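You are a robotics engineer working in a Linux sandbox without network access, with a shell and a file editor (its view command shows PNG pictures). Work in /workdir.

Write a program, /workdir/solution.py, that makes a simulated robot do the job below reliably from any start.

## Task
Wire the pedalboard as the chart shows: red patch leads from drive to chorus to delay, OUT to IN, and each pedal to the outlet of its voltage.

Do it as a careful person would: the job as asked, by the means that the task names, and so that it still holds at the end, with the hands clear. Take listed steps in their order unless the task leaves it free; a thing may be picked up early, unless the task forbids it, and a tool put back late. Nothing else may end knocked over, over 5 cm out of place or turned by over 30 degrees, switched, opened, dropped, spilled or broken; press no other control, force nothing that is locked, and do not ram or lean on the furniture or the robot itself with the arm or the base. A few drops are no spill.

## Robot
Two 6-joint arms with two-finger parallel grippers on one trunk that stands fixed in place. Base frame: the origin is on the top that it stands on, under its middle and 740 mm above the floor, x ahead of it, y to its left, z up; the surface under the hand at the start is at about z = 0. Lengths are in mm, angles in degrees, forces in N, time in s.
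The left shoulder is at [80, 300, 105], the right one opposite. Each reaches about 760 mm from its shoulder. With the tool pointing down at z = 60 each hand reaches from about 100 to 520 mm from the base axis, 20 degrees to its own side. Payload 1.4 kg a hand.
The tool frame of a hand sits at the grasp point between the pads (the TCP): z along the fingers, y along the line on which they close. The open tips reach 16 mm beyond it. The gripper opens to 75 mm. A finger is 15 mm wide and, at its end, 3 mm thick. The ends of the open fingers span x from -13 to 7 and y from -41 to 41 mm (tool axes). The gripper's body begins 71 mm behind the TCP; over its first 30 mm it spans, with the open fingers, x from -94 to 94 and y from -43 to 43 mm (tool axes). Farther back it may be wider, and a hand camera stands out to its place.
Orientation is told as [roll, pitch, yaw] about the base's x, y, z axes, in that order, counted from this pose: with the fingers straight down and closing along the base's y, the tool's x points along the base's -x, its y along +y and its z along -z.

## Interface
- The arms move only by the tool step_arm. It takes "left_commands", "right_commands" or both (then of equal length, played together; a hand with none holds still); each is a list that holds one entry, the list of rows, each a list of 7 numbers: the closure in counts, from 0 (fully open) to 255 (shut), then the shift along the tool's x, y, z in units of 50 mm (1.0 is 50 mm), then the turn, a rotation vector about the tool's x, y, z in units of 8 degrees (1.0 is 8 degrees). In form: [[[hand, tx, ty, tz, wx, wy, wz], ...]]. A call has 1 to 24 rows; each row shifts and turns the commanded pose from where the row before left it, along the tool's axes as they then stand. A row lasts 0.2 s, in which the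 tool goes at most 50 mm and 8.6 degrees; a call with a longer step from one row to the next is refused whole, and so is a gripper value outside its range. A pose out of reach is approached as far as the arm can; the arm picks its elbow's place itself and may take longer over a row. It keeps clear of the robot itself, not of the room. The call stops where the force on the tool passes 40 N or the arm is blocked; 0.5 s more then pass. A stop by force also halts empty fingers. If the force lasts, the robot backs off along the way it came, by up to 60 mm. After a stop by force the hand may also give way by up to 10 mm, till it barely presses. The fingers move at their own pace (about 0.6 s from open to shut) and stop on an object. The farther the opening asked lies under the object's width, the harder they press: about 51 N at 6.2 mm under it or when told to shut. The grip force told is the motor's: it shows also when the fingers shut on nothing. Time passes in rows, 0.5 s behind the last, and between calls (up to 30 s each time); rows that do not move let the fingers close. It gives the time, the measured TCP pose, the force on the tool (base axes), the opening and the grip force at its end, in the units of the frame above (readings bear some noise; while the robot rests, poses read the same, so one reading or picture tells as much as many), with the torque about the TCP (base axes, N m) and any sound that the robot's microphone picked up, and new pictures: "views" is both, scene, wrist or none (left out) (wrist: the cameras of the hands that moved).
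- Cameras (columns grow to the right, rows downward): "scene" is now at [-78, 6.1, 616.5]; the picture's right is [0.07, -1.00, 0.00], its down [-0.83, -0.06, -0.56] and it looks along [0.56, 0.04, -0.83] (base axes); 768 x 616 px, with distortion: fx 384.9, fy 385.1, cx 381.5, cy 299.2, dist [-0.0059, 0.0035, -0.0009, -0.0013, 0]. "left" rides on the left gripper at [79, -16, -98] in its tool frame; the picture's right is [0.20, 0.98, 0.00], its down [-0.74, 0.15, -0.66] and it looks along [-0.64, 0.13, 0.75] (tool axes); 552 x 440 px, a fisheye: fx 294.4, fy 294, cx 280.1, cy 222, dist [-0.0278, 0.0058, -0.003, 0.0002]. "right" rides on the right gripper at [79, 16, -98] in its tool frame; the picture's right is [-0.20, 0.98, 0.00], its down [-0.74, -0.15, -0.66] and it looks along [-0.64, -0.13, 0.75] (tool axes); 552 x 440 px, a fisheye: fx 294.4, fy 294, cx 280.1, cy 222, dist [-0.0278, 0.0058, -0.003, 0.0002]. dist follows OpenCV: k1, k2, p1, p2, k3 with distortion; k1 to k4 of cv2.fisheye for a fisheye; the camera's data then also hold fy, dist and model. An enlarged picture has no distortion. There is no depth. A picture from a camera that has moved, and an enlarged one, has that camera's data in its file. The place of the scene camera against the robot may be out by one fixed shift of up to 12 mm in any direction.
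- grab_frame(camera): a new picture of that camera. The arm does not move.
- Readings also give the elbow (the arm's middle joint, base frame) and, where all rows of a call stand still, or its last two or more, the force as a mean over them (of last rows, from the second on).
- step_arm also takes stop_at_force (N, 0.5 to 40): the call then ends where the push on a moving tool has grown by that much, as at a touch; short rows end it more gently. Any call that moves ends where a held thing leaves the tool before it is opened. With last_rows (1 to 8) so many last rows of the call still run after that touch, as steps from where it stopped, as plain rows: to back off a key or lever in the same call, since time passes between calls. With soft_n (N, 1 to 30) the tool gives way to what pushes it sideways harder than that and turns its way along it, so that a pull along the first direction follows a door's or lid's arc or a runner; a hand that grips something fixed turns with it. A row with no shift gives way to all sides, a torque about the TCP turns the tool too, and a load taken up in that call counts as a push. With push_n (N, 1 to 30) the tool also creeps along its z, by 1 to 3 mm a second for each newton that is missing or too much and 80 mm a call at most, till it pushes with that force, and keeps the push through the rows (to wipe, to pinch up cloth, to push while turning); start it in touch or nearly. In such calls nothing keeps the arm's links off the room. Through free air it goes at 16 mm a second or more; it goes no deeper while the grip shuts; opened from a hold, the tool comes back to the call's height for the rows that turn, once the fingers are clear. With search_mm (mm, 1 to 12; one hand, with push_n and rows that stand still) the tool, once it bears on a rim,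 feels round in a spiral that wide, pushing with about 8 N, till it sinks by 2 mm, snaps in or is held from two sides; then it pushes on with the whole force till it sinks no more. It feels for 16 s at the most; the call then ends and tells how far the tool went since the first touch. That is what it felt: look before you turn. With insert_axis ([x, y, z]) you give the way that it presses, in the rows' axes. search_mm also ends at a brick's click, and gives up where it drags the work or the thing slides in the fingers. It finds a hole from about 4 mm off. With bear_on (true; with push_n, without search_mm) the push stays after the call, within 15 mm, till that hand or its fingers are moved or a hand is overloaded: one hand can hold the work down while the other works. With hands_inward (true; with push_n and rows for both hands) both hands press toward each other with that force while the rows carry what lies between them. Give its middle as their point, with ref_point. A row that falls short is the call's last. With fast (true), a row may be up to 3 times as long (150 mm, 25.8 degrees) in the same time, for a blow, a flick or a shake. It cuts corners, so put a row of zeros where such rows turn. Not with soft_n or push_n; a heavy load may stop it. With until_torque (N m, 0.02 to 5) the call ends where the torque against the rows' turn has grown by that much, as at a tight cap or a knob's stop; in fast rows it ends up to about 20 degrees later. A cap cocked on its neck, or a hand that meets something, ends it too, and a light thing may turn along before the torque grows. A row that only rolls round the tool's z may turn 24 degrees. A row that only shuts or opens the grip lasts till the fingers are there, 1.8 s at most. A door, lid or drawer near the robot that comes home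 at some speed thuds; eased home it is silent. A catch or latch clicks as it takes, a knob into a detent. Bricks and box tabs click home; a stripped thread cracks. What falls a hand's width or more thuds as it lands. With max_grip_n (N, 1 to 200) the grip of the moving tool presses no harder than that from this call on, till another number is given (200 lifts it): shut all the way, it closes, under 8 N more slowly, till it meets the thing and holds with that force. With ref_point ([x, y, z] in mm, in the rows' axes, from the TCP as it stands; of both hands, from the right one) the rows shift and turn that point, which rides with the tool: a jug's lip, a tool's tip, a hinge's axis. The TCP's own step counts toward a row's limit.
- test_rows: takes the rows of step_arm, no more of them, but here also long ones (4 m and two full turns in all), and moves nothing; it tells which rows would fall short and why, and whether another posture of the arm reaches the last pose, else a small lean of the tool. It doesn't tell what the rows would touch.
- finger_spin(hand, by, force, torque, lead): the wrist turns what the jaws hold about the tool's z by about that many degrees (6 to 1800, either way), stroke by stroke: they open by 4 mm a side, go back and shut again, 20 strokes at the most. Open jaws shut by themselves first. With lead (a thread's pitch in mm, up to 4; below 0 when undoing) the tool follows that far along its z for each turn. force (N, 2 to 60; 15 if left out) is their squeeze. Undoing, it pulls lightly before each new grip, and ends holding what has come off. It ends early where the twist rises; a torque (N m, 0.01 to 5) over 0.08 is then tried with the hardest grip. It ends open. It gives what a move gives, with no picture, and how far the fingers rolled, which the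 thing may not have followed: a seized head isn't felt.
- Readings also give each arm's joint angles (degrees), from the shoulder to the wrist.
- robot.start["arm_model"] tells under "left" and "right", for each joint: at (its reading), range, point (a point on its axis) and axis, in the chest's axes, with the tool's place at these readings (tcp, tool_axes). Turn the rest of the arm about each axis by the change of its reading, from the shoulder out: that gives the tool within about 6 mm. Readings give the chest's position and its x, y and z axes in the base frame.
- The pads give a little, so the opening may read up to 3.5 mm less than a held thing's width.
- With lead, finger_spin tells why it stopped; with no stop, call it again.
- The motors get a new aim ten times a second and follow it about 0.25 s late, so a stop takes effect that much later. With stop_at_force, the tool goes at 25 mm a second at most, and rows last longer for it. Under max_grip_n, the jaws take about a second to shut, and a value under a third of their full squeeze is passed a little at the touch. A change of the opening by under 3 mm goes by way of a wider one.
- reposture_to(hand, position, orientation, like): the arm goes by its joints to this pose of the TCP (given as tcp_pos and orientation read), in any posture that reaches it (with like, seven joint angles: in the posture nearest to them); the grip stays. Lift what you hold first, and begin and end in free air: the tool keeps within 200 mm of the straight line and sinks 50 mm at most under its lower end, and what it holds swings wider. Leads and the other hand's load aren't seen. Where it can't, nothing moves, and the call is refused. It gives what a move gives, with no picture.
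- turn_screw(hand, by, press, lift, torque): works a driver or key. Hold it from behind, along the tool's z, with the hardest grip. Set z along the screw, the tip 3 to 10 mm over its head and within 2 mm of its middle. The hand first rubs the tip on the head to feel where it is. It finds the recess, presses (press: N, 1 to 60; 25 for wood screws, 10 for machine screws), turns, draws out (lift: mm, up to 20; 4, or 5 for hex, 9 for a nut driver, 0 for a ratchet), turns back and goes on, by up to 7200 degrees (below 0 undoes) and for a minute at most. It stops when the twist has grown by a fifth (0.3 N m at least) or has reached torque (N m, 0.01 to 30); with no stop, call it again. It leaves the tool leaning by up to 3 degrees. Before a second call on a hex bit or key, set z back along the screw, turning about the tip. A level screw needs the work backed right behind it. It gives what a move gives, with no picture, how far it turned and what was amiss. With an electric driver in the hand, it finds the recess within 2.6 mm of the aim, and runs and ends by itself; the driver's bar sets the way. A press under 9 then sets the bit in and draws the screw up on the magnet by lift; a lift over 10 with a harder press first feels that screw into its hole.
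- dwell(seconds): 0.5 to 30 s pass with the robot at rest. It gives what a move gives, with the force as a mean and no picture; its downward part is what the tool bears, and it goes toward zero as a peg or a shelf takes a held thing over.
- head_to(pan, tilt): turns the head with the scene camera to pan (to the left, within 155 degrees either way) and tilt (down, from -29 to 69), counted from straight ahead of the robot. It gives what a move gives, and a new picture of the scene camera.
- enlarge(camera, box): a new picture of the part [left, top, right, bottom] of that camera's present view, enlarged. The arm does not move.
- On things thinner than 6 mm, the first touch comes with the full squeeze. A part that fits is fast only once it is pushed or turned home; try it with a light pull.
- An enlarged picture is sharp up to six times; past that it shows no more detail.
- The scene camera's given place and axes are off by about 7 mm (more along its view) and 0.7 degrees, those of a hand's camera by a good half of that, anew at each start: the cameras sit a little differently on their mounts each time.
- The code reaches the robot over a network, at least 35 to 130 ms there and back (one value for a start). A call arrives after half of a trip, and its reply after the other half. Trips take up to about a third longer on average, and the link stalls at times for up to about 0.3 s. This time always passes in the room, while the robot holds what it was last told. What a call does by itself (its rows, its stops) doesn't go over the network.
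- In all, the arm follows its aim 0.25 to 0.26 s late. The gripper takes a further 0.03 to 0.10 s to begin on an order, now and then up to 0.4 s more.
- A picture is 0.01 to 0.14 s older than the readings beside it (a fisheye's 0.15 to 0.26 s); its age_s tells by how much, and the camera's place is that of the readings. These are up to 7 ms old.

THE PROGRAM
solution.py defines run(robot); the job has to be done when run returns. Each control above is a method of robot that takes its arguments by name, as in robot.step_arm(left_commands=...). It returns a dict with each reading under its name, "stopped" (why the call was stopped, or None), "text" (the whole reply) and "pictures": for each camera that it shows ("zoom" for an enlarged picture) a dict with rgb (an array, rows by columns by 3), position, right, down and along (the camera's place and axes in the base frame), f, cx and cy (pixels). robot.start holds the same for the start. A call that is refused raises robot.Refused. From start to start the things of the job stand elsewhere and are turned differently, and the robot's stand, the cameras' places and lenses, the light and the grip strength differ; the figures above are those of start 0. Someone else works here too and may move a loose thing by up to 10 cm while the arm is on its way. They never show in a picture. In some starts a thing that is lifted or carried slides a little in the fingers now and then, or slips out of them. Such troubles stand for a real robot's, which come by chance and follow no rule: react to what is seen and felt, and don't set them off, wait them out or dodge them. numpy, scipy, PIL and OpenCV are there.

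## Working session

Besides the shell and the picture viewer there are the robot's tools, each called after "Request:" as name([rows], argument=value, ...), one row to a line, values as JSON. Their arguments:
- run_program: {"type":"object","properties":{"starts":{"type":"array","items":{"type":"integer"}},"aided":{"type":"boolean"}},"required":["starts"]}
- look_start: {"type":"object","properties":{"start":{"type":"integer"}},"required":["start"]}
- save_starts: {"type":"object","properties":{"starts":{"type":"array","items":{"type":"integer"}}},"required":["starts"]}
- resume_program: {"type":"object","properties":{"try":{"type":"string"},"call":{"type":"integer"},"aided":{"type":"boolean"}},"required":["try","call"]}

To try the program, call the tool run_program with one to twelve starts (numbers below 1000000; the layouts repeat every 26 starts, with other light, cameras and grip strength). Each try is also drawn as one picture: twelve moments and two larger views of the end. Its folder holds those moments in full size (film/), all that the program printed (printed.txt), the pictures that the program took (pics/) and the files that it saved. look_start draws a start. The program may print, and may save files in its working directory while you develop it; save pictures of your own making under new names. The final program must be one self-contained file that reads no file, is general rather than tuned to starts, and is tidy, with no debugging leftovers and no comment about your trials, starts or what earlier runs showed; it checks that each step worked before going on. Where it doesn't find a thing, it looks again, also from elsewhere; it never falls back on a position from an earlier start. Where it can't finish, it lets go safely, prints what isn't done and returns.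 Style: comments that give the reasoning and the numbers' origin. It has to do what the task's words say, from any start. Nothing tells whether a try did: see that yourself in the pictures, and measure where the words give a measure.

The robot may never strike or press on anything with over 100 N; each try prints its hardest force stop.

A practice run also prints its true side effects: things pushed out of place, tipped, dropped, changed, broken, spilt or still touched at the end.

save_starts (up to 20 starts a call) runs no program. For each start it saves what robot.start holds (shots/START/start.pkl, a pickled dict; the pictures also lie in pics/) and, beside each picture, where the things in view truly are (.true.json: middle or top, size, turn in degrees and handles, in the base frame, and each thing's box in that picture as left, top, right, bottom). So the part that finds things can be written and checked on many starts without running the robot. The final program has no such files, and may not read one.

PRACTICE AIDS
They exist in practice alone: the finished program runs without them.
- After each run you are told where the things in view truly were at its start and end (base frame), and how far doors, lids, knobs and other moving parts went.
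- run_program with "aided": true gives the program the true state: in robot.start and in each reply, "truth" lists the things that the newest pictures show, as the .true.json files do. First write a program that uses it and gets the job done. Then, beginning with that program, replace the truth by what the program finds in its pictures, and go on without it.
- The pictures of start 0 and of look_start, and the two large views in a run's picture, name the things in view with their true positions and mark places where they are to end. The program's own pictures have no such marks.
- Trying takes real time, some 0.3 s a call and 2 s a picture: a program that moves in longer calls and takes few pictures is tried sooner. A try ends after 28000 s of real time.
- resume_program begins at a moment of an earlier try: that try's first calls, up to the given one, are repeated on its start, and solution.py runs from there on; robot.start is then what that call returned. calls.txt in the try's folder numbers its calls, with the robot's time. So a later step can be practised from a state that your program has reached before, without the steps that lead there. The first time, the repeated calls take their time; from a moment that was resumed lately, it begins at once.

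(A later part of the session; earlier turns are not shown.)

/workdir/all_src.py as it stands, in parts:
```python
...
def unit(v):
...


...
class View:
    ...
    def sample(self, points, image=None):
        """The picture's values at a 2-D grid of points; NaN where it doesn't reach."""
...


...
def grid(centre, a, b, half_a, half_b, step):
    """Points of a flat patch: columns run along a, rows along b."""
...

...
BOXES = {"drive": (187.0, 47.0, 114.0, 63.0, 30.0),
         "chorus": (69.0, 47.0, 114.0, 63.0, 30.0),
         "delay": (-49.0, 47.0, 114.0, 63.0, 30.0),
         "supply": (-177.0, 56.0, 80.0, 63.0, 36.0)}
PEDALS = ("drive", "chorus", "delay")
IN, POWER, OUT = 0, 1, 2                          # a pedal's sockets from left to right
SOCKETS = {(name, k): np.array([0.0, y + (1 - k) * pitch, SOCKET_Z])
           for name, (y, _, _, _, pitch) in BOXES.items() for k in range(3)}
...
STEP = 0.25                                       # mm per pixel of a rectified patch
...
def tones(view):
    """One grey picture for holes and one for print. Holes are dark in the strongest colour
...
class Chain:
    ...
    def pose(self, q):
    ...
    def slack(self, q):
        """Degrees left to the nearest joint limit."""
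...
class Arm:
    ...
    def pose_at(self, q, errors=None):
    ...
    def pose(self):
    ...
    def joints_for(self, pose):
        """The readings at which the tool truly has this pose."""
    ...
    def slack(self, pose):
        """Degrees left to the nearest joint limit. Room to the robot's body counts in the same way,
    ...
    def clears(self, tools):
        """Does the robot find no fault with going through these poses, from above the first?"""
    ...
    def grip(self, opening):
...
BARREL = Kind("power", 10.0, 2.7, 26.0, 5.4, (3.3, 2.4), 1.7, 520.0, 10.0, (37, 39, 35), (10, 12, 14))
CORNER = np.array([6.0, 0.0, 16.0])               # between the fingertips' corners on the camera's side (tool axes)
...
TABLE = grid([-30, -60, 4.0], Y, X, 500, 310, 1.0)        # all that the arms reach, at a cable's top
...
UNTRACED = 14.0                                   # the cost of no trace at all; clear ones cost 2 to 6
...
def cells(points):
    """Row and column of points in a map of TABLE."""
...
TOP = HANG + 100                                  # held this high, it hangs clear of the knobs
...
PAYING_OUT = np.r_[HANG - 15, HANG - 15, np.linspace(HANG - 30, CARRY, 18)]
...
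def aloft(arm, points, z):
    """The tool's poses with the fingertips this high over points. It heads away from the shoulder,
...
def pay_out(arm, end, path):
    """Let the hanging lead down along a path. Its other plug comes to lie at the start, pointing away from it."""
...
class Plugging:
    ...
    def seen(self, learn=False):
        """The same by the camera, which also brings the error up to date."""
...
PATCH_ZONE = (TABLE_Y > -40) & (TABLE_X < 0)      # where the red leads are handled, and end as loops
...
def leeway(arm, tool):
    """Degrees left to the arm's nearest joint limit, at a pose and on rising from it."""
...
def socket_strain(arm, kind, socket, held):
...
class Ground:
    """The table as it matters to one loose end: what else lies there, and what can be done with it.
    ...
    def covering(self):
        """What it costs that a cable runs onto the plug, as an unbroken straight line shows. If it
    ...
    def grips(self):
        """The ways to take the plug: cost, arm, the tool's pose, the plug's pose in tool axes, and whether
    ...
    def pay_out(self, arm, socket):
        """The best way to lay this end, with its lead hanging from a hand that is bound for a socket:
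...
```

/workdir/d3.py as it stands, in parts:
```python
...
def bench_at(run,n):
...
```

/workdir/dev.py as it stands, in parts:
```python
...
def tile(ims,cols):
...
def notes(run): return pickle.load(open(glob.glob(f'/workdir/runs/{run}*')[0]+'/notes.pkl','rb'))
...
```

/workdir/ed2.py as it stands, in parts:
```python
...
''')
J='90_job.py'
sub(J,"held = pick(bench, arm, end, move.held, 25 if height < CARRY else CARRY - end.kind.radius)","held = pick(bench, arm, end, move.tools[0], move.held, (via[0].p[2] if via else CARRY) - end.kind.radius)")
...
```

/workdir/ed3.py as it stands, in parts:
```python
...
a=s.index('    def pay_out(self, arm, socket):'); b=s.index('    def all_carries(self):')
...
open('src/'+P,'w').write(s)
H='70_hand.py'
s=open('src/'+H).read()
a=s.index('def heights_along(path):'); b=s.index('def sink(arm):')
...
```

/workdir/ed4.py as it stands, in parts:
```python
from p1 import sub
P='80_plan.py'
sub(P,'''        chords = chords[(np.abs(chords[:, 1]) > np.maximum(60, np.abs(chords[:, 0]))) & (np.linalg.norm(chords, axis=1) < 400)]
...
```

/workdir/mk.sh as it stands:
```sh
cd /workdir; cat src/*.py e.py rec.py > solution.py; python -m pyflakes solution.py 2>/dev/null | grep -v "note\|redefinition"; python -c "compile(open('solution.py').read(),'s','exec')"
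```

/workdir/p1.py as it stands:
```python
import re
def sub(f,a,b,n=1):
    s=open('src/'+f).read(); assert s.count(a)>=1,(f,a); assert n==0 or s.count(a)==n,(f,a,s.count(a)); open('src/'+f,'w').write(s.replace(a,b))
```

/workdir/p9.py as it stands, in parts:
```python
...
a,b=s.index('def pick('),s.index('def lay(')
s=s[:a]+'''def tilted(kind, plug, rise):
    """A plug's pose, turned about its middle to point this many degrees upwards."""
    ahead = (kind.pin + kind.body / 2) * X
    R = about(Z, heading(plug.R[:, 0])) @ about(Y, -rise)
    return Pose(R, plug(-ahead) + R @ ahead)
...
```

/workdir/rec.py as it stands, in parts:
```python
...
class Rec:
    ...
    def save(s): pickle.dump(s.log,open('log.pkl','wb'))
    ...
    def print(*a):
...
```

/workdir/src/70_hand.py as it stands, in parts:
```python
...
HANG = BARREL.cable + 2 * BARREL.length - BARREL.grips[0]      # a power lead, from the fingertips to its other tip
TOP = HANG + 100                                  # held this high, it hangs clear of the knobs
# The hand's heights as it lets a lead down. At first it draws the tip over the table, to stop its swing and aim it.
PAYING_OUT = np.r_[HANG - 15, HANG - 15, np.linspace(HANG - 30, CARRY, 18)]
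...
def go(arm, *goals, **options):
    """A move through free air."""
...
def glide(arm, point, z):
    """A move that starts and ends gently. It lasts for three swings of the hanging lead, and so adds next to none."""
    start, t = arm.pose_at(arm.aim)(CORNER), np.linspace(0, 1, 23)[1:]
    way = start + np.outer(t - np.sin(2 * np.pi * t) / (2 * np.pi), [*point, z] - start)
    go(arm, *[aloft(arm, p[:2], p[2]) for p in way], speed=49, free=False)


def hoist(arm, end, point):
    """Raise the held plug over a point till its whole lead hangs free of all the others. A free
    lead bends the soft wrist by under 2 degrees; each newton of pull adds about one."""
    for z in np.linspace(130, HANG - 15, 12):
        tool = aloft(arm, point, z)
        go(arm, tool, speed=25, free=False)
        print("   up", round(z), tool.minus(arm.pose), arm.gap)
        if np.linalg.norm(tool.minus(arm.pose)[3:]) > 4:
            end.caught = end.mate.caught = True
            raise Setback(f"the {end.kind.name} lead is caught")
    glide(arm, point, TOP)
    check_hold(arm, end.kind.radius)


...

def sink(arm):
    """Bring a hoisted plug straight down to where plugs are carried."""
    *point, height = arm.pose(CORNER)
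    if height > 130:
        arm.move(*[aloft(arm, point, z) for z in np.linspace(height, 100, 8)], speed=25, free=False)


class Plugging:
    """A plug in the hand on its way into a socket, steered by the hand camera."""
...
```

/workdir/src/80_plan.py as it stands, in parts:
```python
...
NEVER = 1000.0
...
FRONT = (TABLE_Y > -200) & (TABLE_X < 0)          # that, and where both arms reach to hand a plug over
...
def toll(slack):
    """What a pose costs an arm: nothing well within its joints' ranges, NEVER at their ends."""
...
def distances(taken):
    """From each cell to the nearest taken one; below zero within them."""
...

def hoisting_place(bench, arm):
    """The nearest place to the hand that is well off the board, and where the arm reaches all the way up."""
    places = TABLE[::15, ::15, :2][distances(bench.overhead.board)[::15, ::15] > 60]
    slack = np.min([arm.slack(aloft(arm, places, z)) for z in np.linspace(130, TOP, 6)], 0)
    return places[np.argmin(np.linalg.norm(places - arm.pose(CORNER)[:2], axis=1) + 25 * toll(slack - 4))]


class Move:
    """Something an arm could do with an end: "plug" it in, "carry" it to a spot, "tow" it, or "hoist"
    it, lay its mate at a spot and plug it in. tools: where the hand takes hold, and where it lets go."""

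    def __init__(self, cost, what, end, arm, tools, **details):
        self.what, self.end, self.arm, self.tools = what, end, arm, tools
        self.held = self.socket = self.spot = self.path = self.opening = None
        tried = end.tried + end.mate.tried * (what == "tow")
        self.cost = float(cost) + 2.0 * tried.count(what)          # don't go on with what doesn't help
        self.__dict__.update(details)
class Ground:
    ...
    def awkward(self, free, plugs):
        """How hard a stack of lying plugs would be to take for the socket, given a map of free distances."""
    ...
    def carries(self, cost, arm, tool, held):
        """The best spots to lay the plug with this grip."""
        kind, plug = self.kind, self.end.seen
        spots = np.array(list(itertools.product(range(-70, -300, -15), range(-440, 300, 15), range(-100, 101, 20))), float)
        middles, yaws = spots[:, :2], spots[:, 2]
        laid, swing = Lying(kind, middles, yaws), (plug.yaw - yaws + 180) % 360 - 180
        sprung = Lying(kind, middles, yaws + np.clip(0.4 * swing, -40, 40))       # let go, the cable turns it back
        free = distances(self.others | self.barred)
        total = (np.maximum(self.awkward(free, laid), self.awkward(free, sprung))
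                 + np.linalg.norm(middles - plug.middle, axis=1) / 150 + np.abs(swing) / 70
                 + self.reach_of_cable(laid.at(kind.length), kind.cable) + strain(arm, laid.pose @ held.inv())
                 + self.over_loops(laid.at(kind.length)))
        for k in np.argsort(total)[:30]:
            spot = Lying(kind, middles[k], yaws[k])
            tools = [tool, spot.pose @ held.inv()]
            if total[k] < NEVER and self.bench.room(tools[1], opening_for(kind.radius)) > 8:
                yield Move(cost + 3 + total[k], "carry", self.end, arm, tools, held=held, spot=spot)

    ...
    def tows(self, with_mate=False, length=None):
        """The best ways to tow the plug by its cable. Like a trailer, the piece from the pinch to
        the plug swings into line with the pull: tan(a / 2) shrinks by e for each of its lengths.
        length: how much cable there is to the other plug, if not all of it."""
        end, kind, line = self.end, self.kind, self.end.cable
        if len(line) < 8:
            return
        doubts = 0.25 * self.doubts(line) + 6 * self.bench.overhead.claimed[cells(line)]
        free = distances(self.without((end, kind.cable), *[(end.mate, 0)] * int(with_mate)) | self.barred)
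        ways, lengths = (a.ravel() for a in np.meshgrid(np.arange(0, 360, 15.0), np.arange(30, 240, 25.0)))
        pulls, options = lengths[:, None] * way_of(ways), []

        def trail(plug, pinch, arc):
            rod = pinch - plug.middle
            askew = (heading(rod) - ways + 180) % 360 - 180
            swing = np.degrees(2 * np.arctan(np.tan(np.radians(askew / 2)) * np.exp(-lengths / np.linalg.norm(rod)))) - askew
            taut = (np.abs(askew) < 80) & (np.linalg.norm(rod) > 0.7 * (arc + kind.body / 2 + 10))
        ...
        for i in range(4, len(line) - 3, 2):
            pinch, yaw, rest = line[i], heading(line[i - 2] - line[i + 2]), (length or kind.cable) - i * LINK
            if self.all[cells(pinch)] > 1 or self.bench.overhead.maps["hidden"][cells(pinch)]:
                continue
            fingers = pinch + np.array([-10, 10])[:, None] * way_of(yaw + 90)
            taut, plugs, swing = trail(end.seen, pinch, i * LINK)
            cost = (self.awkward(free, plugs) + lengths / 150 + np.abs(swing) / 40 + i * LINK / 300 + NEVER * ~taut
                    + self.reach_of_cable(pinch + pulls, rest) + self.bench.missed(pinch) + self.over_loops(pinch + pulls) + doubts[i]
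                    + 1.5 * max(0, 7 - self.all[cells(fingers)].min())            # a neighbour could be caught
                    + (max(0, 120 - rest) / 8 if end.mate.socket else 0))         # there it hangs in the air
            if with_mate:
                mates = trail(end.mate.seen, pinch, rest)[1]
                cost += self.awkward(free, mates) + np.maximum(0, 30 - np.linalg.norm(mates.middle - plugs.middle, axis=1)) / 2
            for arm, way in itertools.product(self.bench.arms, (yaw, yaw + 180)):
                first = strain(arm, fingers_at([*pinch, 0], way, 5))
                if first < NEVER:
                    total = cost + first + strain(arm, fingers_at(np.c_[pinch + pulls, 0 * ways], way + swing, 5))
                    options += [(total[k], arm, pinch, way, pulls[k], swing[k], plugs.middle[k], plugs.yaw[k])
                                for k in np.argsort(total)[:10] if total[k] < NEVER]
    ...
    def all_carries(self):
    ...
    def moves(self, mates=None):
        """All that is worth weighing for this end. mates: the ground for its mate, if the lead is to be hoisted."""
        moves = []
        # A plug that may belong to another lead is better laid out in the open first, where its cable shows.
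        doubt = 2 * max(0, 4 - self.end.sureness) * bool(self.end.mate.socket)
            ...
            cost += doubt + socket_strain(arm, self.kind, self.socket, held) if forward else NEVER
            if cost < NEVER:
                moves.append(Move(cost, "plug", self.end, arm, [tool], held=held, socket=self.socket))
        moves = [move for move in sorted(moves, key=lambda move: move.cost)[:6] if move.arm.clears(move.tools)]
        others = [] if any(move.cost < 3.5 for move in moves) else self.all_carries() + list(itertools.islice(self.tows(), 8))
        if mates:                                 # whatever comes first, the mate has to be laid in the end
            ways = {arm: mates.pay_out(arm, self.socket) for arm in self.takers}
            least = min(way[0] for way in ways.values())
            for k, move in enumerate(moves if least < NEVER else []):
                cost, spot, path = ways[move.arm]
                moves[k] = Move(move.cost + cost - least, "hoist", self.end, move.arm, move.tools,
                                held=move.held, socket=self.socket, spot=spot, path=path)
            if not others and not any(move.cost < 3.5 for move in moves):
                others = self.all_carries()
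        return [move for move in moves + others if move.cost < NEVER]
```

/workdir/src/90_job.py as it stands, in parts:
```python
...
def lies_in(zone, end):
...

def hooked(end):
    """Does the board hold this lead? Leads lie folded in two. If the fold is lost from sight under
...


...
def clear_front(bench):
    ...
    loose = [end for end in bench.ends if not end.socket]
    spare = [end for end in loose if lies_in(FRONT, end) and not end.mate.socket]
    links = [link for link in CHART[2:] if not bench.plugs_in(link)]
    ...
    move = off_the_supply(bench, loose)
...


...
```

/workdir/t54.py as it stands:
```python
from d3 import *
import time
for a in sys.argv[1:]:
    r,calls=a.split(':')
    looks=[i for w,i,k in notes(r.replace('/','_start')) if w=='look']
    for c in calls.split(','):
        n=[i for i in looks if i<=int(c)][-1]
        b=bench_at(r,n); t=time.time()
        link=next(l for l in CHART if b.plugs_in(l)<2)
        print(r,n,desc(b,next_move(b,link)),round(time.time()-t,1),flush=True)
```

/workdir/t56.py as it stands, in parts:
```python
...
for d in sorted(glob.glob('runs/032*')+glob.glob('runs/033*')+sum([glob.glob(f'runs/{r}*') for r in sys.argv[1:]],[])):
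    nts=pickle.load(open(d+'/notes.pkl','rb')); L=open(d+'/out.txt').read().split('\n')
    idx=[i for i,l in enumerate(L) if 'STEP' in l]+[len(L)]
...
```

```bash
cd /workdir && cat > t57.py <<'EOF'
from d3 import *
r='034/217'
looks=[i for w,i,k in notes(r.replace('/','_start')) if w=='look']
for c in (176,554,794):
    n=[i for i in looks if i<=c][-1]; b=bench_at(r,n); print('--',n,b.left.base.p)
    for k in (8,9):
        e=b.ends[k]; g=Ground(b,e,('supply',1),PATCH_ZONE)
        print(k,e.seen.middle.round(),round(e.seen.yaw),e.seen.score,'cover',g.covering(),'takers',[a.side for a in g.takers],'traced',e.traced)
        gr=sorted(g.grips(),key=lambda t:t[0])
        for cost,arm,tool,held,fw in [t for t in gr if t[4]][:5]+gr[:2]:
            print('   ',round(float(cost),1),arm.side,fw,round(float(socket_strain(arm,BARREL,('supply',1),held)),1),round(float(leeway(arm,tool)),1),arm.joints_for(tool).round())
        m=Ground(b,e.mate,('delay',1),PATCH_ZONE)
        print('   payout',[(a.side,round(float(m.pay_out(a,('supply',1))[0]),1)) for a in g.takers])
print(b.right.chain.limits)
EOF
python t57.py
```

```text
-- 171 [-324.65  -65.92   -0.  ]
8 [ -79. -304.] -68 1.0 cover 0.0 takers ['left', 'right'] traced 2.8645289808632333
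    7.5 right True 0.0 23.3 [ 27.  -8. 136.  52. 110.  94.]
    8.3 left True 0.0 23.5 [68. 51. 59. 42. 90. -1.]
    8.5 right True 0.0 13.8 [ 36.  -4. 134.  56. 119. 104.]
    12.3 right True 0.0 28.0 [ 27. -13. 140.  44. 109.  67.]
    13.1 left True 0.0 13.9 [ 66.  54.  52.  48.  76. -25.]
    3.3 right False 1000.0 15.2 [  12.   -7.  135.   53.   71. -103.]
    4.3 right False 1000.0 25.5 [ 22.  -9. 136.  50.  82. -91.]
   payout [('left', 13.7), ('right', 2.4)]
9 [ -60. -297.] -55 1.0 cover 0.0 takers ['left', 'right'] traced 2.8645289808632333
    9.5 right True 0.0 28.8 [ 26.  -7. 134.  47. 110.  79.]
    10.4 left True 0.0 20.0 [68. 52. 56. 44. 96. 10.]
    10.4 right True 0.0 27.2 [ 34.  -6. 135.  48. 120.  88.]
    12.5 right True 0.0 28.7 [ 25. -11. 138.  39. 107.  52.]
    13.3 right True 0.0 23.3 [ 33. -16. 143.  35. 117.  58.]
    4.7 right False 1000.0 13.0 [  22.   -4.  133.   51.   82. -105.]
    4.7 right False 0.0 29.8 [ 23.  -7. 134.  46. 110.  76.]
   payout [('left', 13.7), ('right', 2.4)]
-- 541 [-324.71  -65.95   -0.  ]
8 [ -79. -304.] -68 1.0 cover 0.0 takers ['left', 'right'] traced 4.108434212711864
    7.9 right True 0.0 23.5 [ 27.  -8. 136.  52. 110.  94.]
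    8.7 left True 0.0 21.7 [68. 52. 57. 42. 90. -1.]
    8.9 right True 0.0 14.0 [ 35.  -5. 134.  56. 119. 104.]
    13.2 right True 0.0 27.8 [ 28. -13. 140.  44. 109.  68.]
    13.3 left True 0.0 13.1 [ 66.  55.  51.  48.  76. -25.]
    3.4 right False 1000.0 15.8 [  12.   -7.  135.   53.   71. -102.]
    4.4 right False 1000.0 25.6 [ 22.  -9. 136.  50.  82. -91.]
   payout [('left', 21.6), ('right', 1.0)]
9 [ -60. -298.] -55 1.0 cover 0.0 takers ['left', 'right'] traced 4.108434212711864
    9.5 right True 0.0 29.1 [ 26.  -7. 134.  46. 110.  78.]
    10.4 left True 0.0 18.5 [68. 53. 55. 44. 96. 10.]
    10.4 right True 0.0 27.7 [ 34.  -6. 135.  48. 120.  87.]
    11.7 right True 0.0 29.0 [ 25. -11. 138.  38. 106.  51.]
    12.5 right True 0.0 23.6 [ 33. -16. 143.  35. 117.  57.]
    4.3 right False 0.0 30.1 [ 23.  -7. 134.  45. 110.  75.]
    4.4 right False 1000.0 12.7 [  22.   -4.  132.   51.   82. -105.]
   payout [('left', 21.6), ('right', 1.0)]
-- 781 [-324.7   -65.93   -0.01]
8 [-114. -175.] -100 0.977081298828125 cover 0.0 takers ['left', 'right'] traced 13.700314894023423
    0.0 left True 0.5 33.1 [ 64.  31.  89.  44.  78. -35.]
    0.8 left True 0.0 35.5 [ 61.  24. 102.  31.  72. -35.]
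    1.8 left True 0.5 24.1 [ 63.  34.  84.  53.  72. -61.]
    1.8 left True 0.5 35.4 [ 65.  29.  92.  40.  87. -10.]
    2.6 left True 0.0 32.7 [ 65.  21. 107.  24.  85. -10.]
    0.0 left True 0.5 33.1 [ 64.  31.  89.  44.  78. -35.]
    0.0 right False 1000.0 35.0 [ 49.  -6. 134.  32.  80. -32.]
   payout [('left', 18.4), ('right', 1.0)]
9 [ -69. -163.] -61 0.902426982265935 cover 9.0 takers ['left', 'right'] traced 13.700314894023423
    10.3 left True 0.6 36.7 [60. 31. 89. 41. 89. -2.]
    11.1 left True 0.0 44.4 [ 60.  23. 104.  24.  89.  -2.]
    11.2 left True 0.5 34.1 [ 59.  32.  88.  44.  81. -27.]
    11.4 right True 0.0 7.0 [ 50.  14. 113.  59. 109. 111.]
    12.2 left True 0.0 48.9 [ 57.  25. 101.  29.  76. -27.]
    9.4 right False 1000.0 31.5 [ 42.   8. 120.  45.  71. -77.]
    10.0 left False 0.7 35.6 [60. 33. 86. 42. 89. -2.]
   payout [('left', 18.4), ('right', 1.0)]
[[-148.    173.  ]
 [ -88.    118.  ]
 [  23.74  175.  ]
 [ -88.     88.  ]
 [   2.    178.  ]
 [-118.    118.  ]]
```

```bash
cd /workdir && grep -n -B14 -A6 "first the right arm can't" runs/034_start215/out.txt runs/034_start229/out.txt | cut -d- -f3- | cut -c1-200; python tops.py 034/215:566,610 034/229:119,159 034/226:128,191,689,753,837
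```

```text
[554 584s]    touched [ 2.  -1.1 -1.5]
[555 585s]    entered [ 3.6  0.6 -1.1]
[556 587s]    pushed 10 [14.3  0.9 -0.3] [-17.4   1.4  -0.9] snap None
[564 593s] look base [-402.6 -103.7] 1.1 [None, None, None, None, 1.0, 1.0, None, None, None, None] mates 0-1:14 2-3:14 4-5:14 6-7:14 8-9:14
[566 593s] STEP hoist 4 [ 187.  -301.7] -23 right cost 9.6 ('supply', 1) ([52.0, -434.0], -22) ('pitch', 30, '')
[568 601s]    fit 0.57 [-0.   1.8  1.9] [0.  1.1 1.1]
[569 602s]    down 19.0 [ 0.  -0.4  0.1 -0.2  0.1 -0.1] [ 2.1 -0.3  1.4]
[570 603s]    down 16.0 [ 0.2  0.9  0.3  0.1 -0.   0.6] [ 0.7 -0.1  3.2]
[571 604s]    down 6.5 [-1.1  0.4 -0.3  0.2  0.1  0.1] [0.8 0.6 2.7]
[572 605s]    round 20.5 0.1
[573 606s]    down -1 [ 0.3  0.   0.7 -0.   0.1 -0. ] [0.1 0.2 5.1]
[579 612s]    drawn [7.2 0.6]
[579 612s]    gap 9.3
[580 614s]    up 130 [-3.7  1.3  0.5  0.   0.1  0.2] 9.3
runs/034_start215/out.txt:267:[580 614s]    first the right arm can't reach
[593 624s]    drawn [6.5 1.5]
[596 628s] SETBACK the right arm can't reach
[603 632s] look base [-402.6 -103.7] 1.1 [None, None, None, None, 1.0, 1.0, None, None, None, None] mates 0-1:14 2-3:14 4-5:14 6-7:14 8-9:14
[610 632s] STEP hoist 4 [ -64.2 -352.7] -59 right cost 8.0 ('supply', 1) ([52.0, -434.0], -22) ('pitch', 20, '')
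[612 640s]    fit 0.61 [ 3.4  0.6 -1.4] [ 0.   1.4 -1.2]
[613 642s]    down 19.0 [ 0.5  0.1  1.4  0.1 -0.4 -0. ] [-0.7  1.5  2.5]
```

View /workdir/v/a.png

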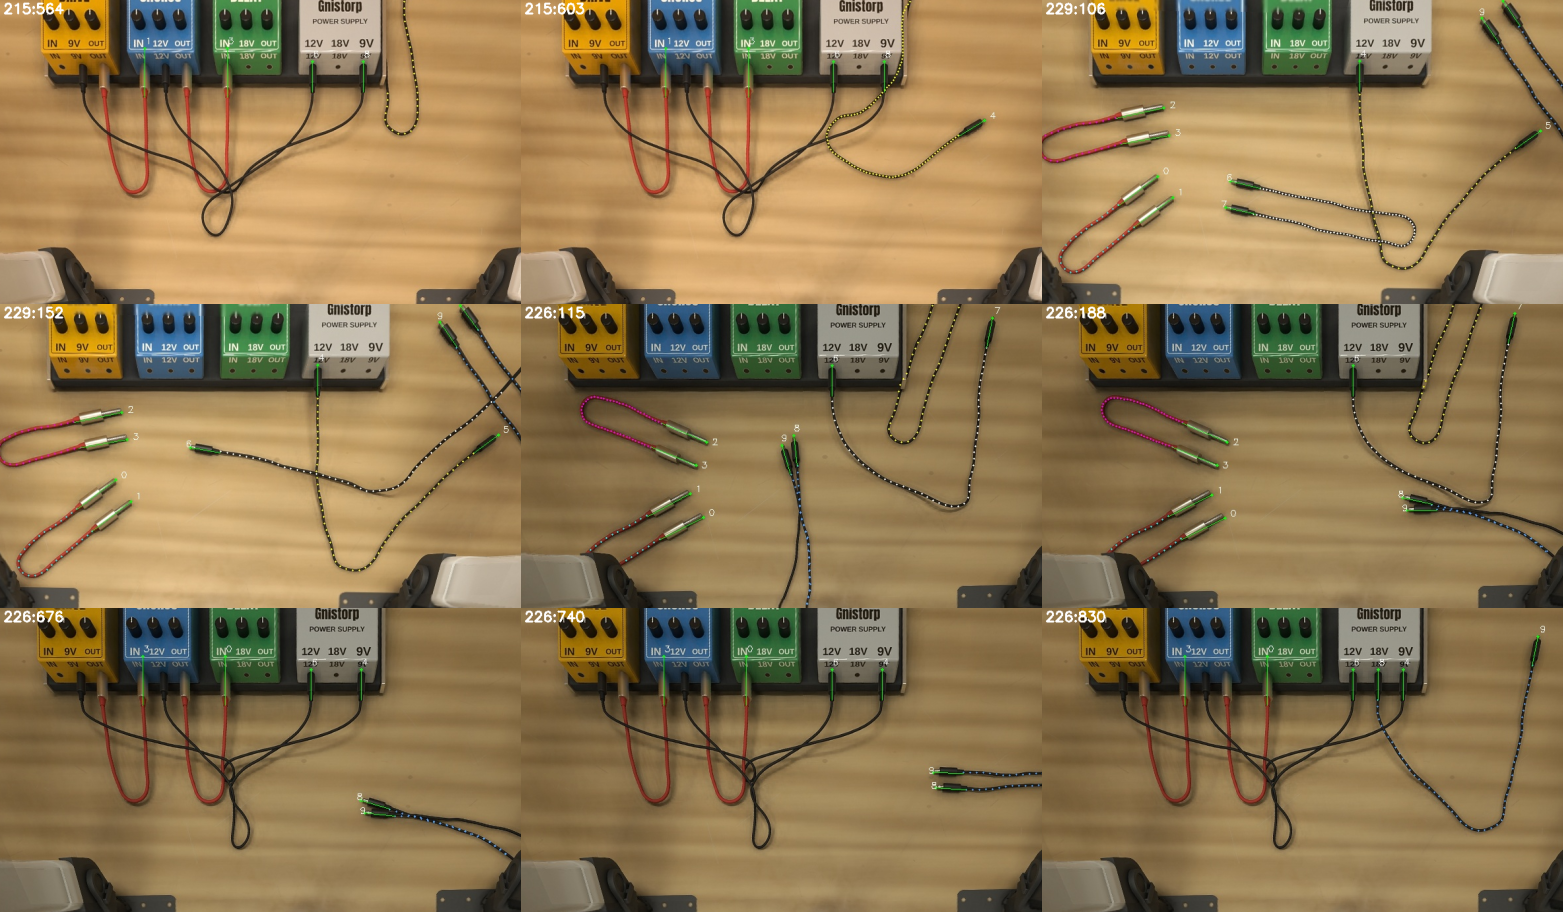

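```bash
cd /workdir && grep -n -B24 -A2 "SETBACK2" runs/034_start229/out.txt | cut -c1-200; python - <<'EOF'
from d3 import *
r='034/229'
nts=notes('034_start229')
n=[i for w,i,k in nts if w=='look' and i<=119][-1]; b=bench_at(r,n)
k=[k for w,i,k in nts if w=='move' and i==119][0]
a=b.right
print(k['path'].round())
print(a.slack(aloft(a,k['path'],PAYING_OUT)).round(), a.slack(aloft(a,k['path'][0],TOP)))
log=loadlog('034_start229')
for i in range(138,152):
    print(i,log[i][0],log[i][2].get('right_tcp_pos'),log[i][2].get('right_joint angles'))
print(a.base.p)
EOF
```

```text
54-[119 126s] STEP hoist 6 [-149.4   22.3] 77 right cost 1.4 ('supply', 2) ([-155.0, -451.0], -67) ('pitch', 20, '')
55-[121 136s]    fit 0.55 [ 5.6  3.9 -1.9] [0.  0.6 1.1]
56-[122 137s]    down 19.0 [-0.3  0.1  1.8  0.1 -0.  -0.1] [-0.6  0.7  2.8]
57-[123 138s]    down 16.0 [ 1.5 -0.7  0.9  0.2 -0.1  0.2] [-0.6 -0.7  2.9]
58-[124 139s]    down 6.5 [-0.4 -0.1 -0.6 -0.   0.   0. ] [ 1.3 -0.3  2.6]
59-[125 140s]    round 11.6 0.1
60-[126 141s]    down -1 [ 0.2 -0.6  1.7  0.1 -0.1 -0.2] [-0.  -0.6  3.7]
61-[132 146s]    drawn [3.9 0.9]
62-[132 146s]    gap 9.7
63-[133 148s]    up 130 [-1.2 -1.  -0.3 -0.4 -0.1 -0.5] 9.7
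64-[134 149s]    up 169 [-2.5 -1.8 -0.1 -0.3  0.  -0.2] 9.7
65-[135 150s]    up 208 [-0.6  1.2 -2.4 -0.4  0.2 -0. ] 9.7
66-[136 151s]    up 247 [-0.6  1.6 -3.7 -0.4  0.2  0. ] 9.7
67-[137 152s]    up 286 [ 0.5  3.4 -2.8 -0.2  0.2  0.1] 9.7
68-[138 153s]    up 325 [ 0.2  3.2 -3.1 -0.1  0.5  0. ] 9.7
69-[139 154s]    up 365 [-1.1  4.1 -6.7 -0.3  0.7  0.3] 9.7
70-[140 156s]    up 404 [-0.4  4.6 -2.9  0.2  0.5  0.4] 9.7
71-[141 157s]    up 443 [-0.9  6.  -4.   0.1  0.6  0.4] 9.7
72-[142 158s]    up 482 [ 0.1  6.6 -4.7  0.2  0.7  0.4] 9.7
73-[143 159s]    up 521 [ 0.7  5.7 -3.6  0.5  0.6  0.4] 9.7
74-[144 160s]    up 560 [-4.8 -1.8  4.   1.4  0.   0.5] 9.7
75-[146 169s]    short: ["right hand out of reach, approached as far as the arm can: row 15 (row 15: the arm can't take that pose from this posture; short by 23.0 mm and 7.0 degrees)"]
76-[147 170s]    first the right arm was stopped (out of reach)
77-[147 170s] SETBACK the right arm can't reach
78:[147 170s] SETBACK2 the right arm can't reach
79-[152 174s] look base [-395.6   20.2] -0.8 [1.0, 0.99, 1.0, 0.99, None, 1.0, 0.97, None, 0.86, 0.84] mates 0-1:14 2-3:14 4-5:9 6-7:9 8-9:11
80-[159 174s] STEP hoist 6 [-91.   19.3] 79 right cost 9.0 ('supply', 2) ([-155.0, -451.0], -67) ('pitch', 20, '')
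[[-141. -483.]
 [-144. -465.]
 [-146. -446.]
 [-149. -428.]
 [-151. -410.]
 [-154. -392.]
 [-157. -373.]
 [-159. -355.]
 [-162. -337.]
 [-164. -318.]
 [-159. -305.]
 [-153. -292.]
 [-148. -279.]
 [-142. -266.]
 [-137. -253.]
 [-131. -239.]
 [-126. -226.]
 [-120. -213.]
 [ -92. -213.]
 [ -65. -213.]]
[44. 44. 44. 39. 32. 26. 21. 17. 13. 11. 10. 10. 11. 12. 14. 16. 20. 26. 34. 42.] 39.474399517886376
138 step_arm [220.8, -5.3, 357.0] [60.8, -10.6, 0.0, 73.6, 61.5, 89.6, 2.6]
139 step_arm [220.4, -9.1, 399.2] [60.7, -12.9, 0.0, 70.5, 58.5, 89.9, 2.3]
140 step_arm [218.1, -12.3, 433.6] [61.2, -15.3, 0.0, 69.6, 54.2, 90.5, 2.0]
141 step_arm [217.1, -16.4, 472.6] [61.1, -16.9, 0.0, 67.8, 49.4, 90.5, 1.6]
142 step_arm [214.6, -19.5, 510.7] [61.4, -18.0, 0.0, 66.4, 43.8, 90.9, 1.1]
143 step_arm [212.8, -20.8, 546.7] [61.8, -18.4, 0.0, 65.2, 37.5, 91.2, 0.6]
144 step_arm [217.2, -15.0, 576.0] [61.6, -17.6, 0.0, 65.4, 29.4, 90.9, 0.1]
145 step_arm [212.7, -19.3, 684.9] [61.2, -12.2, 0.0, 59.0, 6.0, 89.3, -0.7]
146 step_arm [217.4, -274.4, 687.5] [25.7, -32.4, 0.0, 61.5, 21.2, 103.6, -8.3]
147 reposture_to [217.8, -275.9, 687.4] [27.3, -32.5, 0.0, 61.7, 20.7, 105.1, -10.0]
148 step_arm [312.6, -323.4, 267.6] [-6.5, -20.5, 0.0, 92.5, 70.5, 88.6, 1.8]
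149 grab_frame None None
150 enlarge None None
151 enlarge None None
[-395.59   20.15   -0.  ]
```

```bash
cd /workdir && cat > /tmp/f2.py <<'EOF'
from p1 import sub
sub('70_hand.py','''# The hand's heights as it lets a lead down.''','''HOISTING = np.linspace(130, HANG - 15, 12)        # the hand's heights as it raises a lead
# The hand's heights as it lets a lead down.''')
sub('70_hand.py','''    for z in np.linspace(130, HANG - 15, 12):''','''    for z in HOISTING:''')
sub('80_plan.py','''def hoisting_place(bench, arm):
    """The nearest place to the hand that is well off the board, and where the arm reaches all the way up."""
    places = TABLE[::15, ::15, :2][distances(bench.overhead.board)[::15, ::15] > 60]
    slack = np.min([arm.slack(aloft(arm, places, z)) for z in np.linspace(130, TOP, 6)], 0)
    return places[np.argmin(np.linalg.norm(places - arm.pose(CORNER)[:2], axis=1) + 25 * toll(slack - 4))]


''','''def hoisting_place(bench, arm):
    """The nearest place to the hand that is well off the board, and where the arm reaches all the way up."""
    places = TABLE[::15, ::15, :2][distances(bench.overhead.board)[::15, ::15] > 60]
    slack = np.min([arm.slack(aloft(arm, places, z)) for z in (*HOISTING, TOP)], 0)
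    return places[np.argmin(np.linalg.norm(places - arm.pose(CORNER)[:2], axis=1) + 25 * toll(slack - 4))]


def sink(bench, arm):
    """Bring a hoisted plug down to where plugs are carried."""
    height = arm.pose(CORNER)[2]
    if height > HOISTING[0]:
        point = hoisting_place(bench, arm)
        arm.move(*[aloft(arm, point, z) for z in np.linspace(height, 100, 8)], speed=25, free=False)


''')
sub('70_hand.py','''def sink(arm):
    """Bring a hoisted plug straight down to where plugs are carried."""
    *point, height = arm.pose(CORNER)
    if height > 130:
        arm.move(*[aloft(arm, point, z) for z in np.linspace(height, 100, 8)], speed=25, free=False)


''','')
sub('90_job.py','sink(arm)','sink(bench, arm)',2)
sub('70_hand.py','''    """A move that starts and ends gently. It lasts for three swings of the hanging lead, and so adds next to none."""
    start, t = arm.pose_at(arm.aim)(CORNER), np.linspace(0, 1, 23)[1:]
    way = start + np.outer(t - np.sin(2 * np.pi * t) / (2 * np.pi), [*point, z] - start)
    go(arm, *[aloft(arm, p[:2], p[2]) for p in way], speed=49, free=False)
''','''    """A move that starts and ends gently. It lasts for three swings of the hanging lead, and so adds
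    next to none. It bends round the shoulder, near which the arm would have to swing too fast."""
    shoulder, start, t = arm.base(arm.chain.points[0])[:2], arm.pose_at(arm.aim)(CORNER), np.linspace(0, 1, 23)
    way = start + np.outer(t - np.sin(2 * np.pi * t) / (2 * np.pi), [*point, z] - start)
    out = np.linalg.norm(way[:, :2] - shoulder, axis=1, keepdims=True)
    points = shoulder + unit(way[:, :2] - shoulder) * np.maximum(out, min(out[0, 0], out[-1, 0], 260))
    go(arm, *[aloft(arm, p, h) for p, h in zip(points[1:], way[1:, 2])], speed=49, free=False)
''')
sub('80_plan.py','''        total = (np.maximum(self.awkward(free, laid), self.awkward(free, sprung))
                 + np.linalg.norm(middles - plug.middle, axis=1) / 150 + np.abs(swing) / 70
''','''        effort = np.linalg.norm(middles - plug.middle, axis=1) / 150 + np.abs(swing) / 70
        total = (np.maximum(self.awkward(free, laid), self.awkward(free, sprung)) + effort + 8 * (effort < 0.35)
''')
sub('80_plan.py','''        """The best spots to lay the plug with this grip."""''','''        """The best spots to lay the plug with this grip. To put it back as it lay helps nothing."""''')
sub('80_plan.py','''        moves = []
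        # A plug that may belong''','''        moves, ways, least = [], {}, NEVER
        if mates:                                 # whatever comes first, the mate has to be laid in the end
            ways = {arm: mates.pay_out(arm, self.socket) for arm in self.takers}
            least = min(way[0] for way in ways.values())
            self.takers = [arm for arm in self.takers if ways[arm][0] < least + 5]
        # A plug that may belong''')
sub('80_plan.py','''            if cost < NEVER:
                moves.append(Move(cost, "plug", self.end, arm, [tool], held=held, socket=self.socket))
        moves = [move for move in sorted(moves, key=lambda move: move.cost)[:6] if move.arm.clears(move.tools)]
        others = [] if any(move.cost < 3.5 for move in moves) else self.all_carries() + list(itertools.islice(self.tows(), 8))
        if mates:                                 # whatever comes first, the mate has to be laid in the end
            ways = {arm: mates.pay_out(arm, self.socket) for arm in self.takers}
            least = min(way[0] for way in ways.values())
            for k, move in enumerate(moves if least < NEVER else []):
                cost, spot, path = ways[move.arm]
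                moves[k] = Move(move.cost + cost - least, "hoist", self.end, move.arm, move.tools,
                                held=move.held, socket=self.socket, spot=spot, path=path)
            if not others and not any(move.cost < 3.5 for move in moves):
                others = self.all_carries()
        return [move for move in moves + others if move.cost < NEVER]
''','''            if cost < NEVER and least < NEVER and arm in ways:
                laying, spot, path = ways[arm]
                moves.append(Move(cost + laying - least, "hoist", self.end, arm, [tool],
                                  held=held, socket=self.socket, spot=spot, path=path))
            elif cost < NEVER:
                moves.append(Move(cost, "plug", self.end, arm, [tool], held=held, socket=self.socket))
        moves = [move for move in sorted(moves, key=lambda move: move.cost)[:6] if move.arm.clears(move.tools)]
        if not any(move.cost < 3.5 for move in moves):
            moves += self.all_carries() + list(itertools.islice(self.tows(), 8))
        return [move for move in moves if move.cost < NEVER]
''')
sub('80_plan.py','''        doubts = 0.25 * self.doubts(line) + 6 * self.bench.overhead.claimed[cells(line)]
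''','''        claimed = self.bench.overhead.claimed
        doubled = (np.linalg.norm(line[:, None] - line, axis=-1) < 7).sum(1) > 4      # there both strands would be pinched
        doubts = 0.25 * self.doubts(line) + 6 * claimed[cells(line)] + 5 * doubled
''')
sub('80_plan.py','''                    + 1.5 * max(0, 7 - self.all[cells(fingers)].min())            # a neighbour could be caught
''','''                    + 1.5 * max(0, 7 - self.all[cells(fingers)].min())            # a neighbour could be caught
                    + 4 * claimed[cells(np.linspace(pinch, pinch + pulls, 80))].max(0)    # it would get woven in
''')
sub('90_job.py','''def hooked(end):''','''def crosses(zone, end):
    """Does a good part of this power lead's cable lie in the zone?"""
    return end.kind is BARREL and end.seen is not None and end.traced < UNTRACED and zone[cells(end.cable)].mean() > 0.2


def hooked(end):''')
sub('90_job.py','''    spare = [end for end in loose if lies_in(FRONT, end) and not end.mate.socket]''','''    spare = [end for end in loose if (lies_in(FRONT, end) or crosses(FRONT, end)) and not end.mate.socket]''')
EOF
PYTHONPATH=. python /tmp/f2.py && sh mk.sh && python t54.py 034/217:176,554,588,758,794 034/226:128,164,191,689,725 034/215:566,190 034/229:119,216 034/232:179 034/231:176
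```

```text
034/217 171 ('hoist', 8, [-79.0, -304.0], -68, 'r', 8.9, ('supply', 1), ([68.0, -461.0], -27), '') 1.6
034/217 541 ('carry', 8, [-79.0, -304.0], -68, 'r', 9.6, None, ([-85.0, -350.0], -80), '') 3.1
034/217 575 ('hoist', 8, [-105.0, -230.0], -72, 'r', 23.1, ('supply', 1), ([139.0, -399.0], -5), '') 3.0
034/217 745 ('carry', 8, [-117.0, -160.0], -98, 'r', 14.2, None, ([-70.0, -425.0], -100), '') 2.8
034/217 781 ('carry', 8, [-114.0, -175.0], -100, 'r', 15.9, None, ([-70.0, -425.0], -100), '') 2.9
034/226 115 ('tow', 9, [-106.0, -72.0], 17, 'r', 13.8, None, ([-178.0, -152.0], 65), ([-176.0, -92.0], [-210.0, -217.0])) 1.5
034/226 153 ('tow', 9, [-172.0, -157.0], 57, 'r', 16.2, None, ([-184.0, -249.0], 95), ([-205.0, -211.0], [-178.0, -312.0])) 1.4
034/226 188 ('plug', 0, [-215.0, 95.0], -64, 'l', 5.2, ('delay', 0), None, '') 0.1
034/226 676 ('tow', 9, [-183.0, -245.0], 84, 'r', 19.1, None, ([-156.0, -341.0], 113), ([-185.0, -298.0], [-133.0, -388.0])) 1.5
034/226 714 ('tow', 8, [-149.0, -325.0], 93, 'r', 20.9, None, ([-157.0, -403.0], 76), ([-145.0, -367.0], [-166.0, -445.0])) 2.9
034/215 564 ('hoist', 4, [187.0, -302.0], -23, 'r', 9.6, ('supply', 1), ([52.0, -434.0], -22), '') 0.5
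034/215 184 ('plug', 3, [-208.0, 99.0], -90, 'l', 2.2, ('delay', 0), None, '') 0.1
034/229 106 ('hoist', 6, [-149.0, 22.0], 77, 'r', 1.4, ('supply', 2), ([-155.0, -451.0], -67), '') 0.3
034/229 212 ('plug', 1, [-198.0, 169.0], -54, 'l', 12.6, ('delay', 0), None, '') 0.1
034/232 172 ('plug', 1, [-94.0, 132.0], -96, 'l', 10.2, ('delay', 0), None, '') 0.1
034/231 173 ('plug', 1, [-202.0, 91.0], -67, 'l', 4.4, ('delay', 0), None, '') 0.1
```

```bash
cd /workdir && cat > t58.py <<'EOF'
from d3 import *
def word(views,socket):
    y,top=SOCKETS[socket][1],BOXES[socket[0]][3]
    half=17 if socket[0]=='supply' else 14
    for view in views:
        patch=view.sample(grid([11.5,y,top],Y,X,half,6.5,STEP),tones(view)[1])
        if not np.isnan(patch).any(): return patch
ims=[];seen=set()
for d in sorted(glob.glob('runs/03[234]_*')+glob.glob('runs/03[01]_*')+glob.glob('runs/02[89]_*'),reverse=True):
    s=int(d.split('start')[1].split('_')[0]); 
    if s%26 in seen or not os.path.exists(d+'/notes.pkl'): continue
    r=d[5:8]+'/'+str(s)
    try:
        n=[i for w,i,k in notes(d[5:]) if w=='look'][0]; b=bench_at(r,n)
    except Exception as e: print(d,e); continue
    seen.add(s%26)
    ps=[word(b.views[:2],k) for k in [(p,1) for p in PEDALS]+[('supply',k) for k in range(3)]]
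    im=np.hstack([p[::-1,::-1] for p in ps]); im=np.dstack([im]*3).clip(0,255).astype(np.uint8).copy()
    cv2.putText(im,str(s%26),(0,14),0,.5,(255,0,0),2); ims.append(im)
print(sorted(seen)); save(tile(ims,2))
EOF
python t58.py
```

```text
[0, 1, 2, 3, 4, 5, 6, 7, 8, 9, 10, 11, 12, 13, 14, 15, 16, 17, 18, 19, 20, 21, 22, 23, 24, 25]
```

View /workdir/v/a.png

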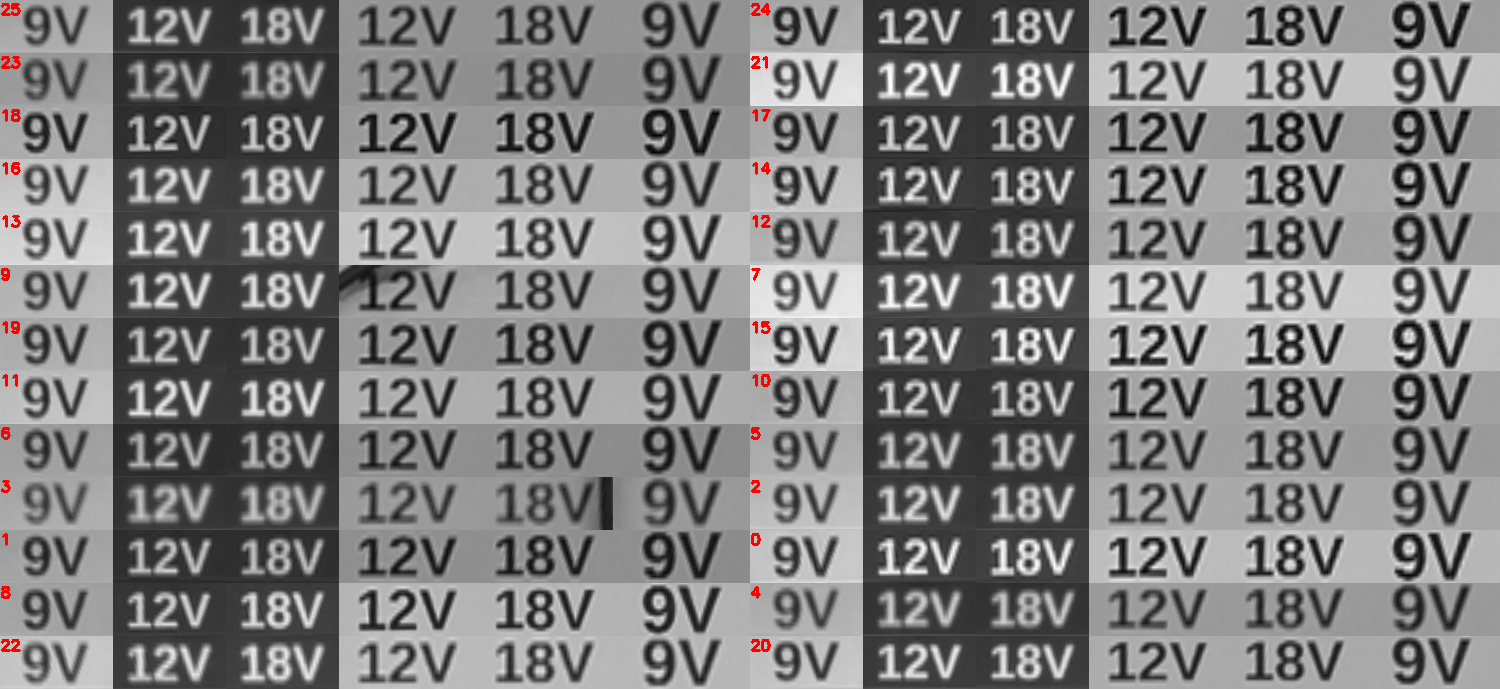

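```bash
cd /workdir && cat > t59.py <<'EOF'
from d3 import *
def top_print(views, socket, half_y, half_x):
    points = grid([11.0, SOCKETS[socket][1], BOXES[socket[0]][3]], Y, X, half_y, half_x, STEP)
    return next(look for view in views for look in [view.sample(points, tones(view)[1])] if not np.isnan(look).any())
def outlets(views):
    def likeness(pedal, k):
        word, place = top_print(views, (pedal, POWER), 11, 5), top_print(views, ("supply", k), 17, 8.5)
        return max(np.abs(cv2.matchTemplate(place, cv2.resize(word, None, fx=s, fy=s), cv2.TM_CCOEFF_NORMED)).max()
                   for s in np.arange(1, 1.35, 0.03))
    alike = np.array([[likeness(pedal, k) for k in range(3)] for pedal in PEDALS])
    ways=sorted(itertools.permutations(range(3)), key=lambda way: -alike[range(3), way].sum())
    return ways[0],alike[range(3), ways[0]].sum()-alike[range(3), ways[1]].sum(),alike[range(3), ways[0]].min()
res=[]
for d in sorted(glob.glob('runs/03[0-4]_*')+glob.glob('runs/02[0-9]_*'),reverse=True):
    try:
        s=int(d.split('start')[1].split('_')[0]); r=d[5:8]+'/'+str(s)
        n=[i for w,i,k in notes(d[5:]) if w=='look'][0]; b=bench_at(r,n)
    except Exception as e: continue
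    res.append((r,s%26,*outlets(b.views[:2])))
print(len(res),{r[2] for r in res}); print(*[(r[0],r[1],round(float(r[3]),2),round(float(r[4]),2)) for r in sorted(res,key=lambda r:r[3])[:8]]); print(np.median([r[3] for r in res]),min(r[4] for r in res))
EOF
python t59.py
```

```text
70 {(2, 0, 1)}
('033/185', 3, 0.18, 0.87) ('027/134', 4, 0.21, 0.94) ('023/134', 4, 0.21, 0.94) ('030/147', 17, 0.21, 0.94) ('033/187', 5, 0.22, 0.94) ('032/186', 4, 0.22, 0.95) ('021/126', 22, 0.22, 0.95) ('021/131', 1, 0.22, 0.94)
0.24188864 0.82676077
```

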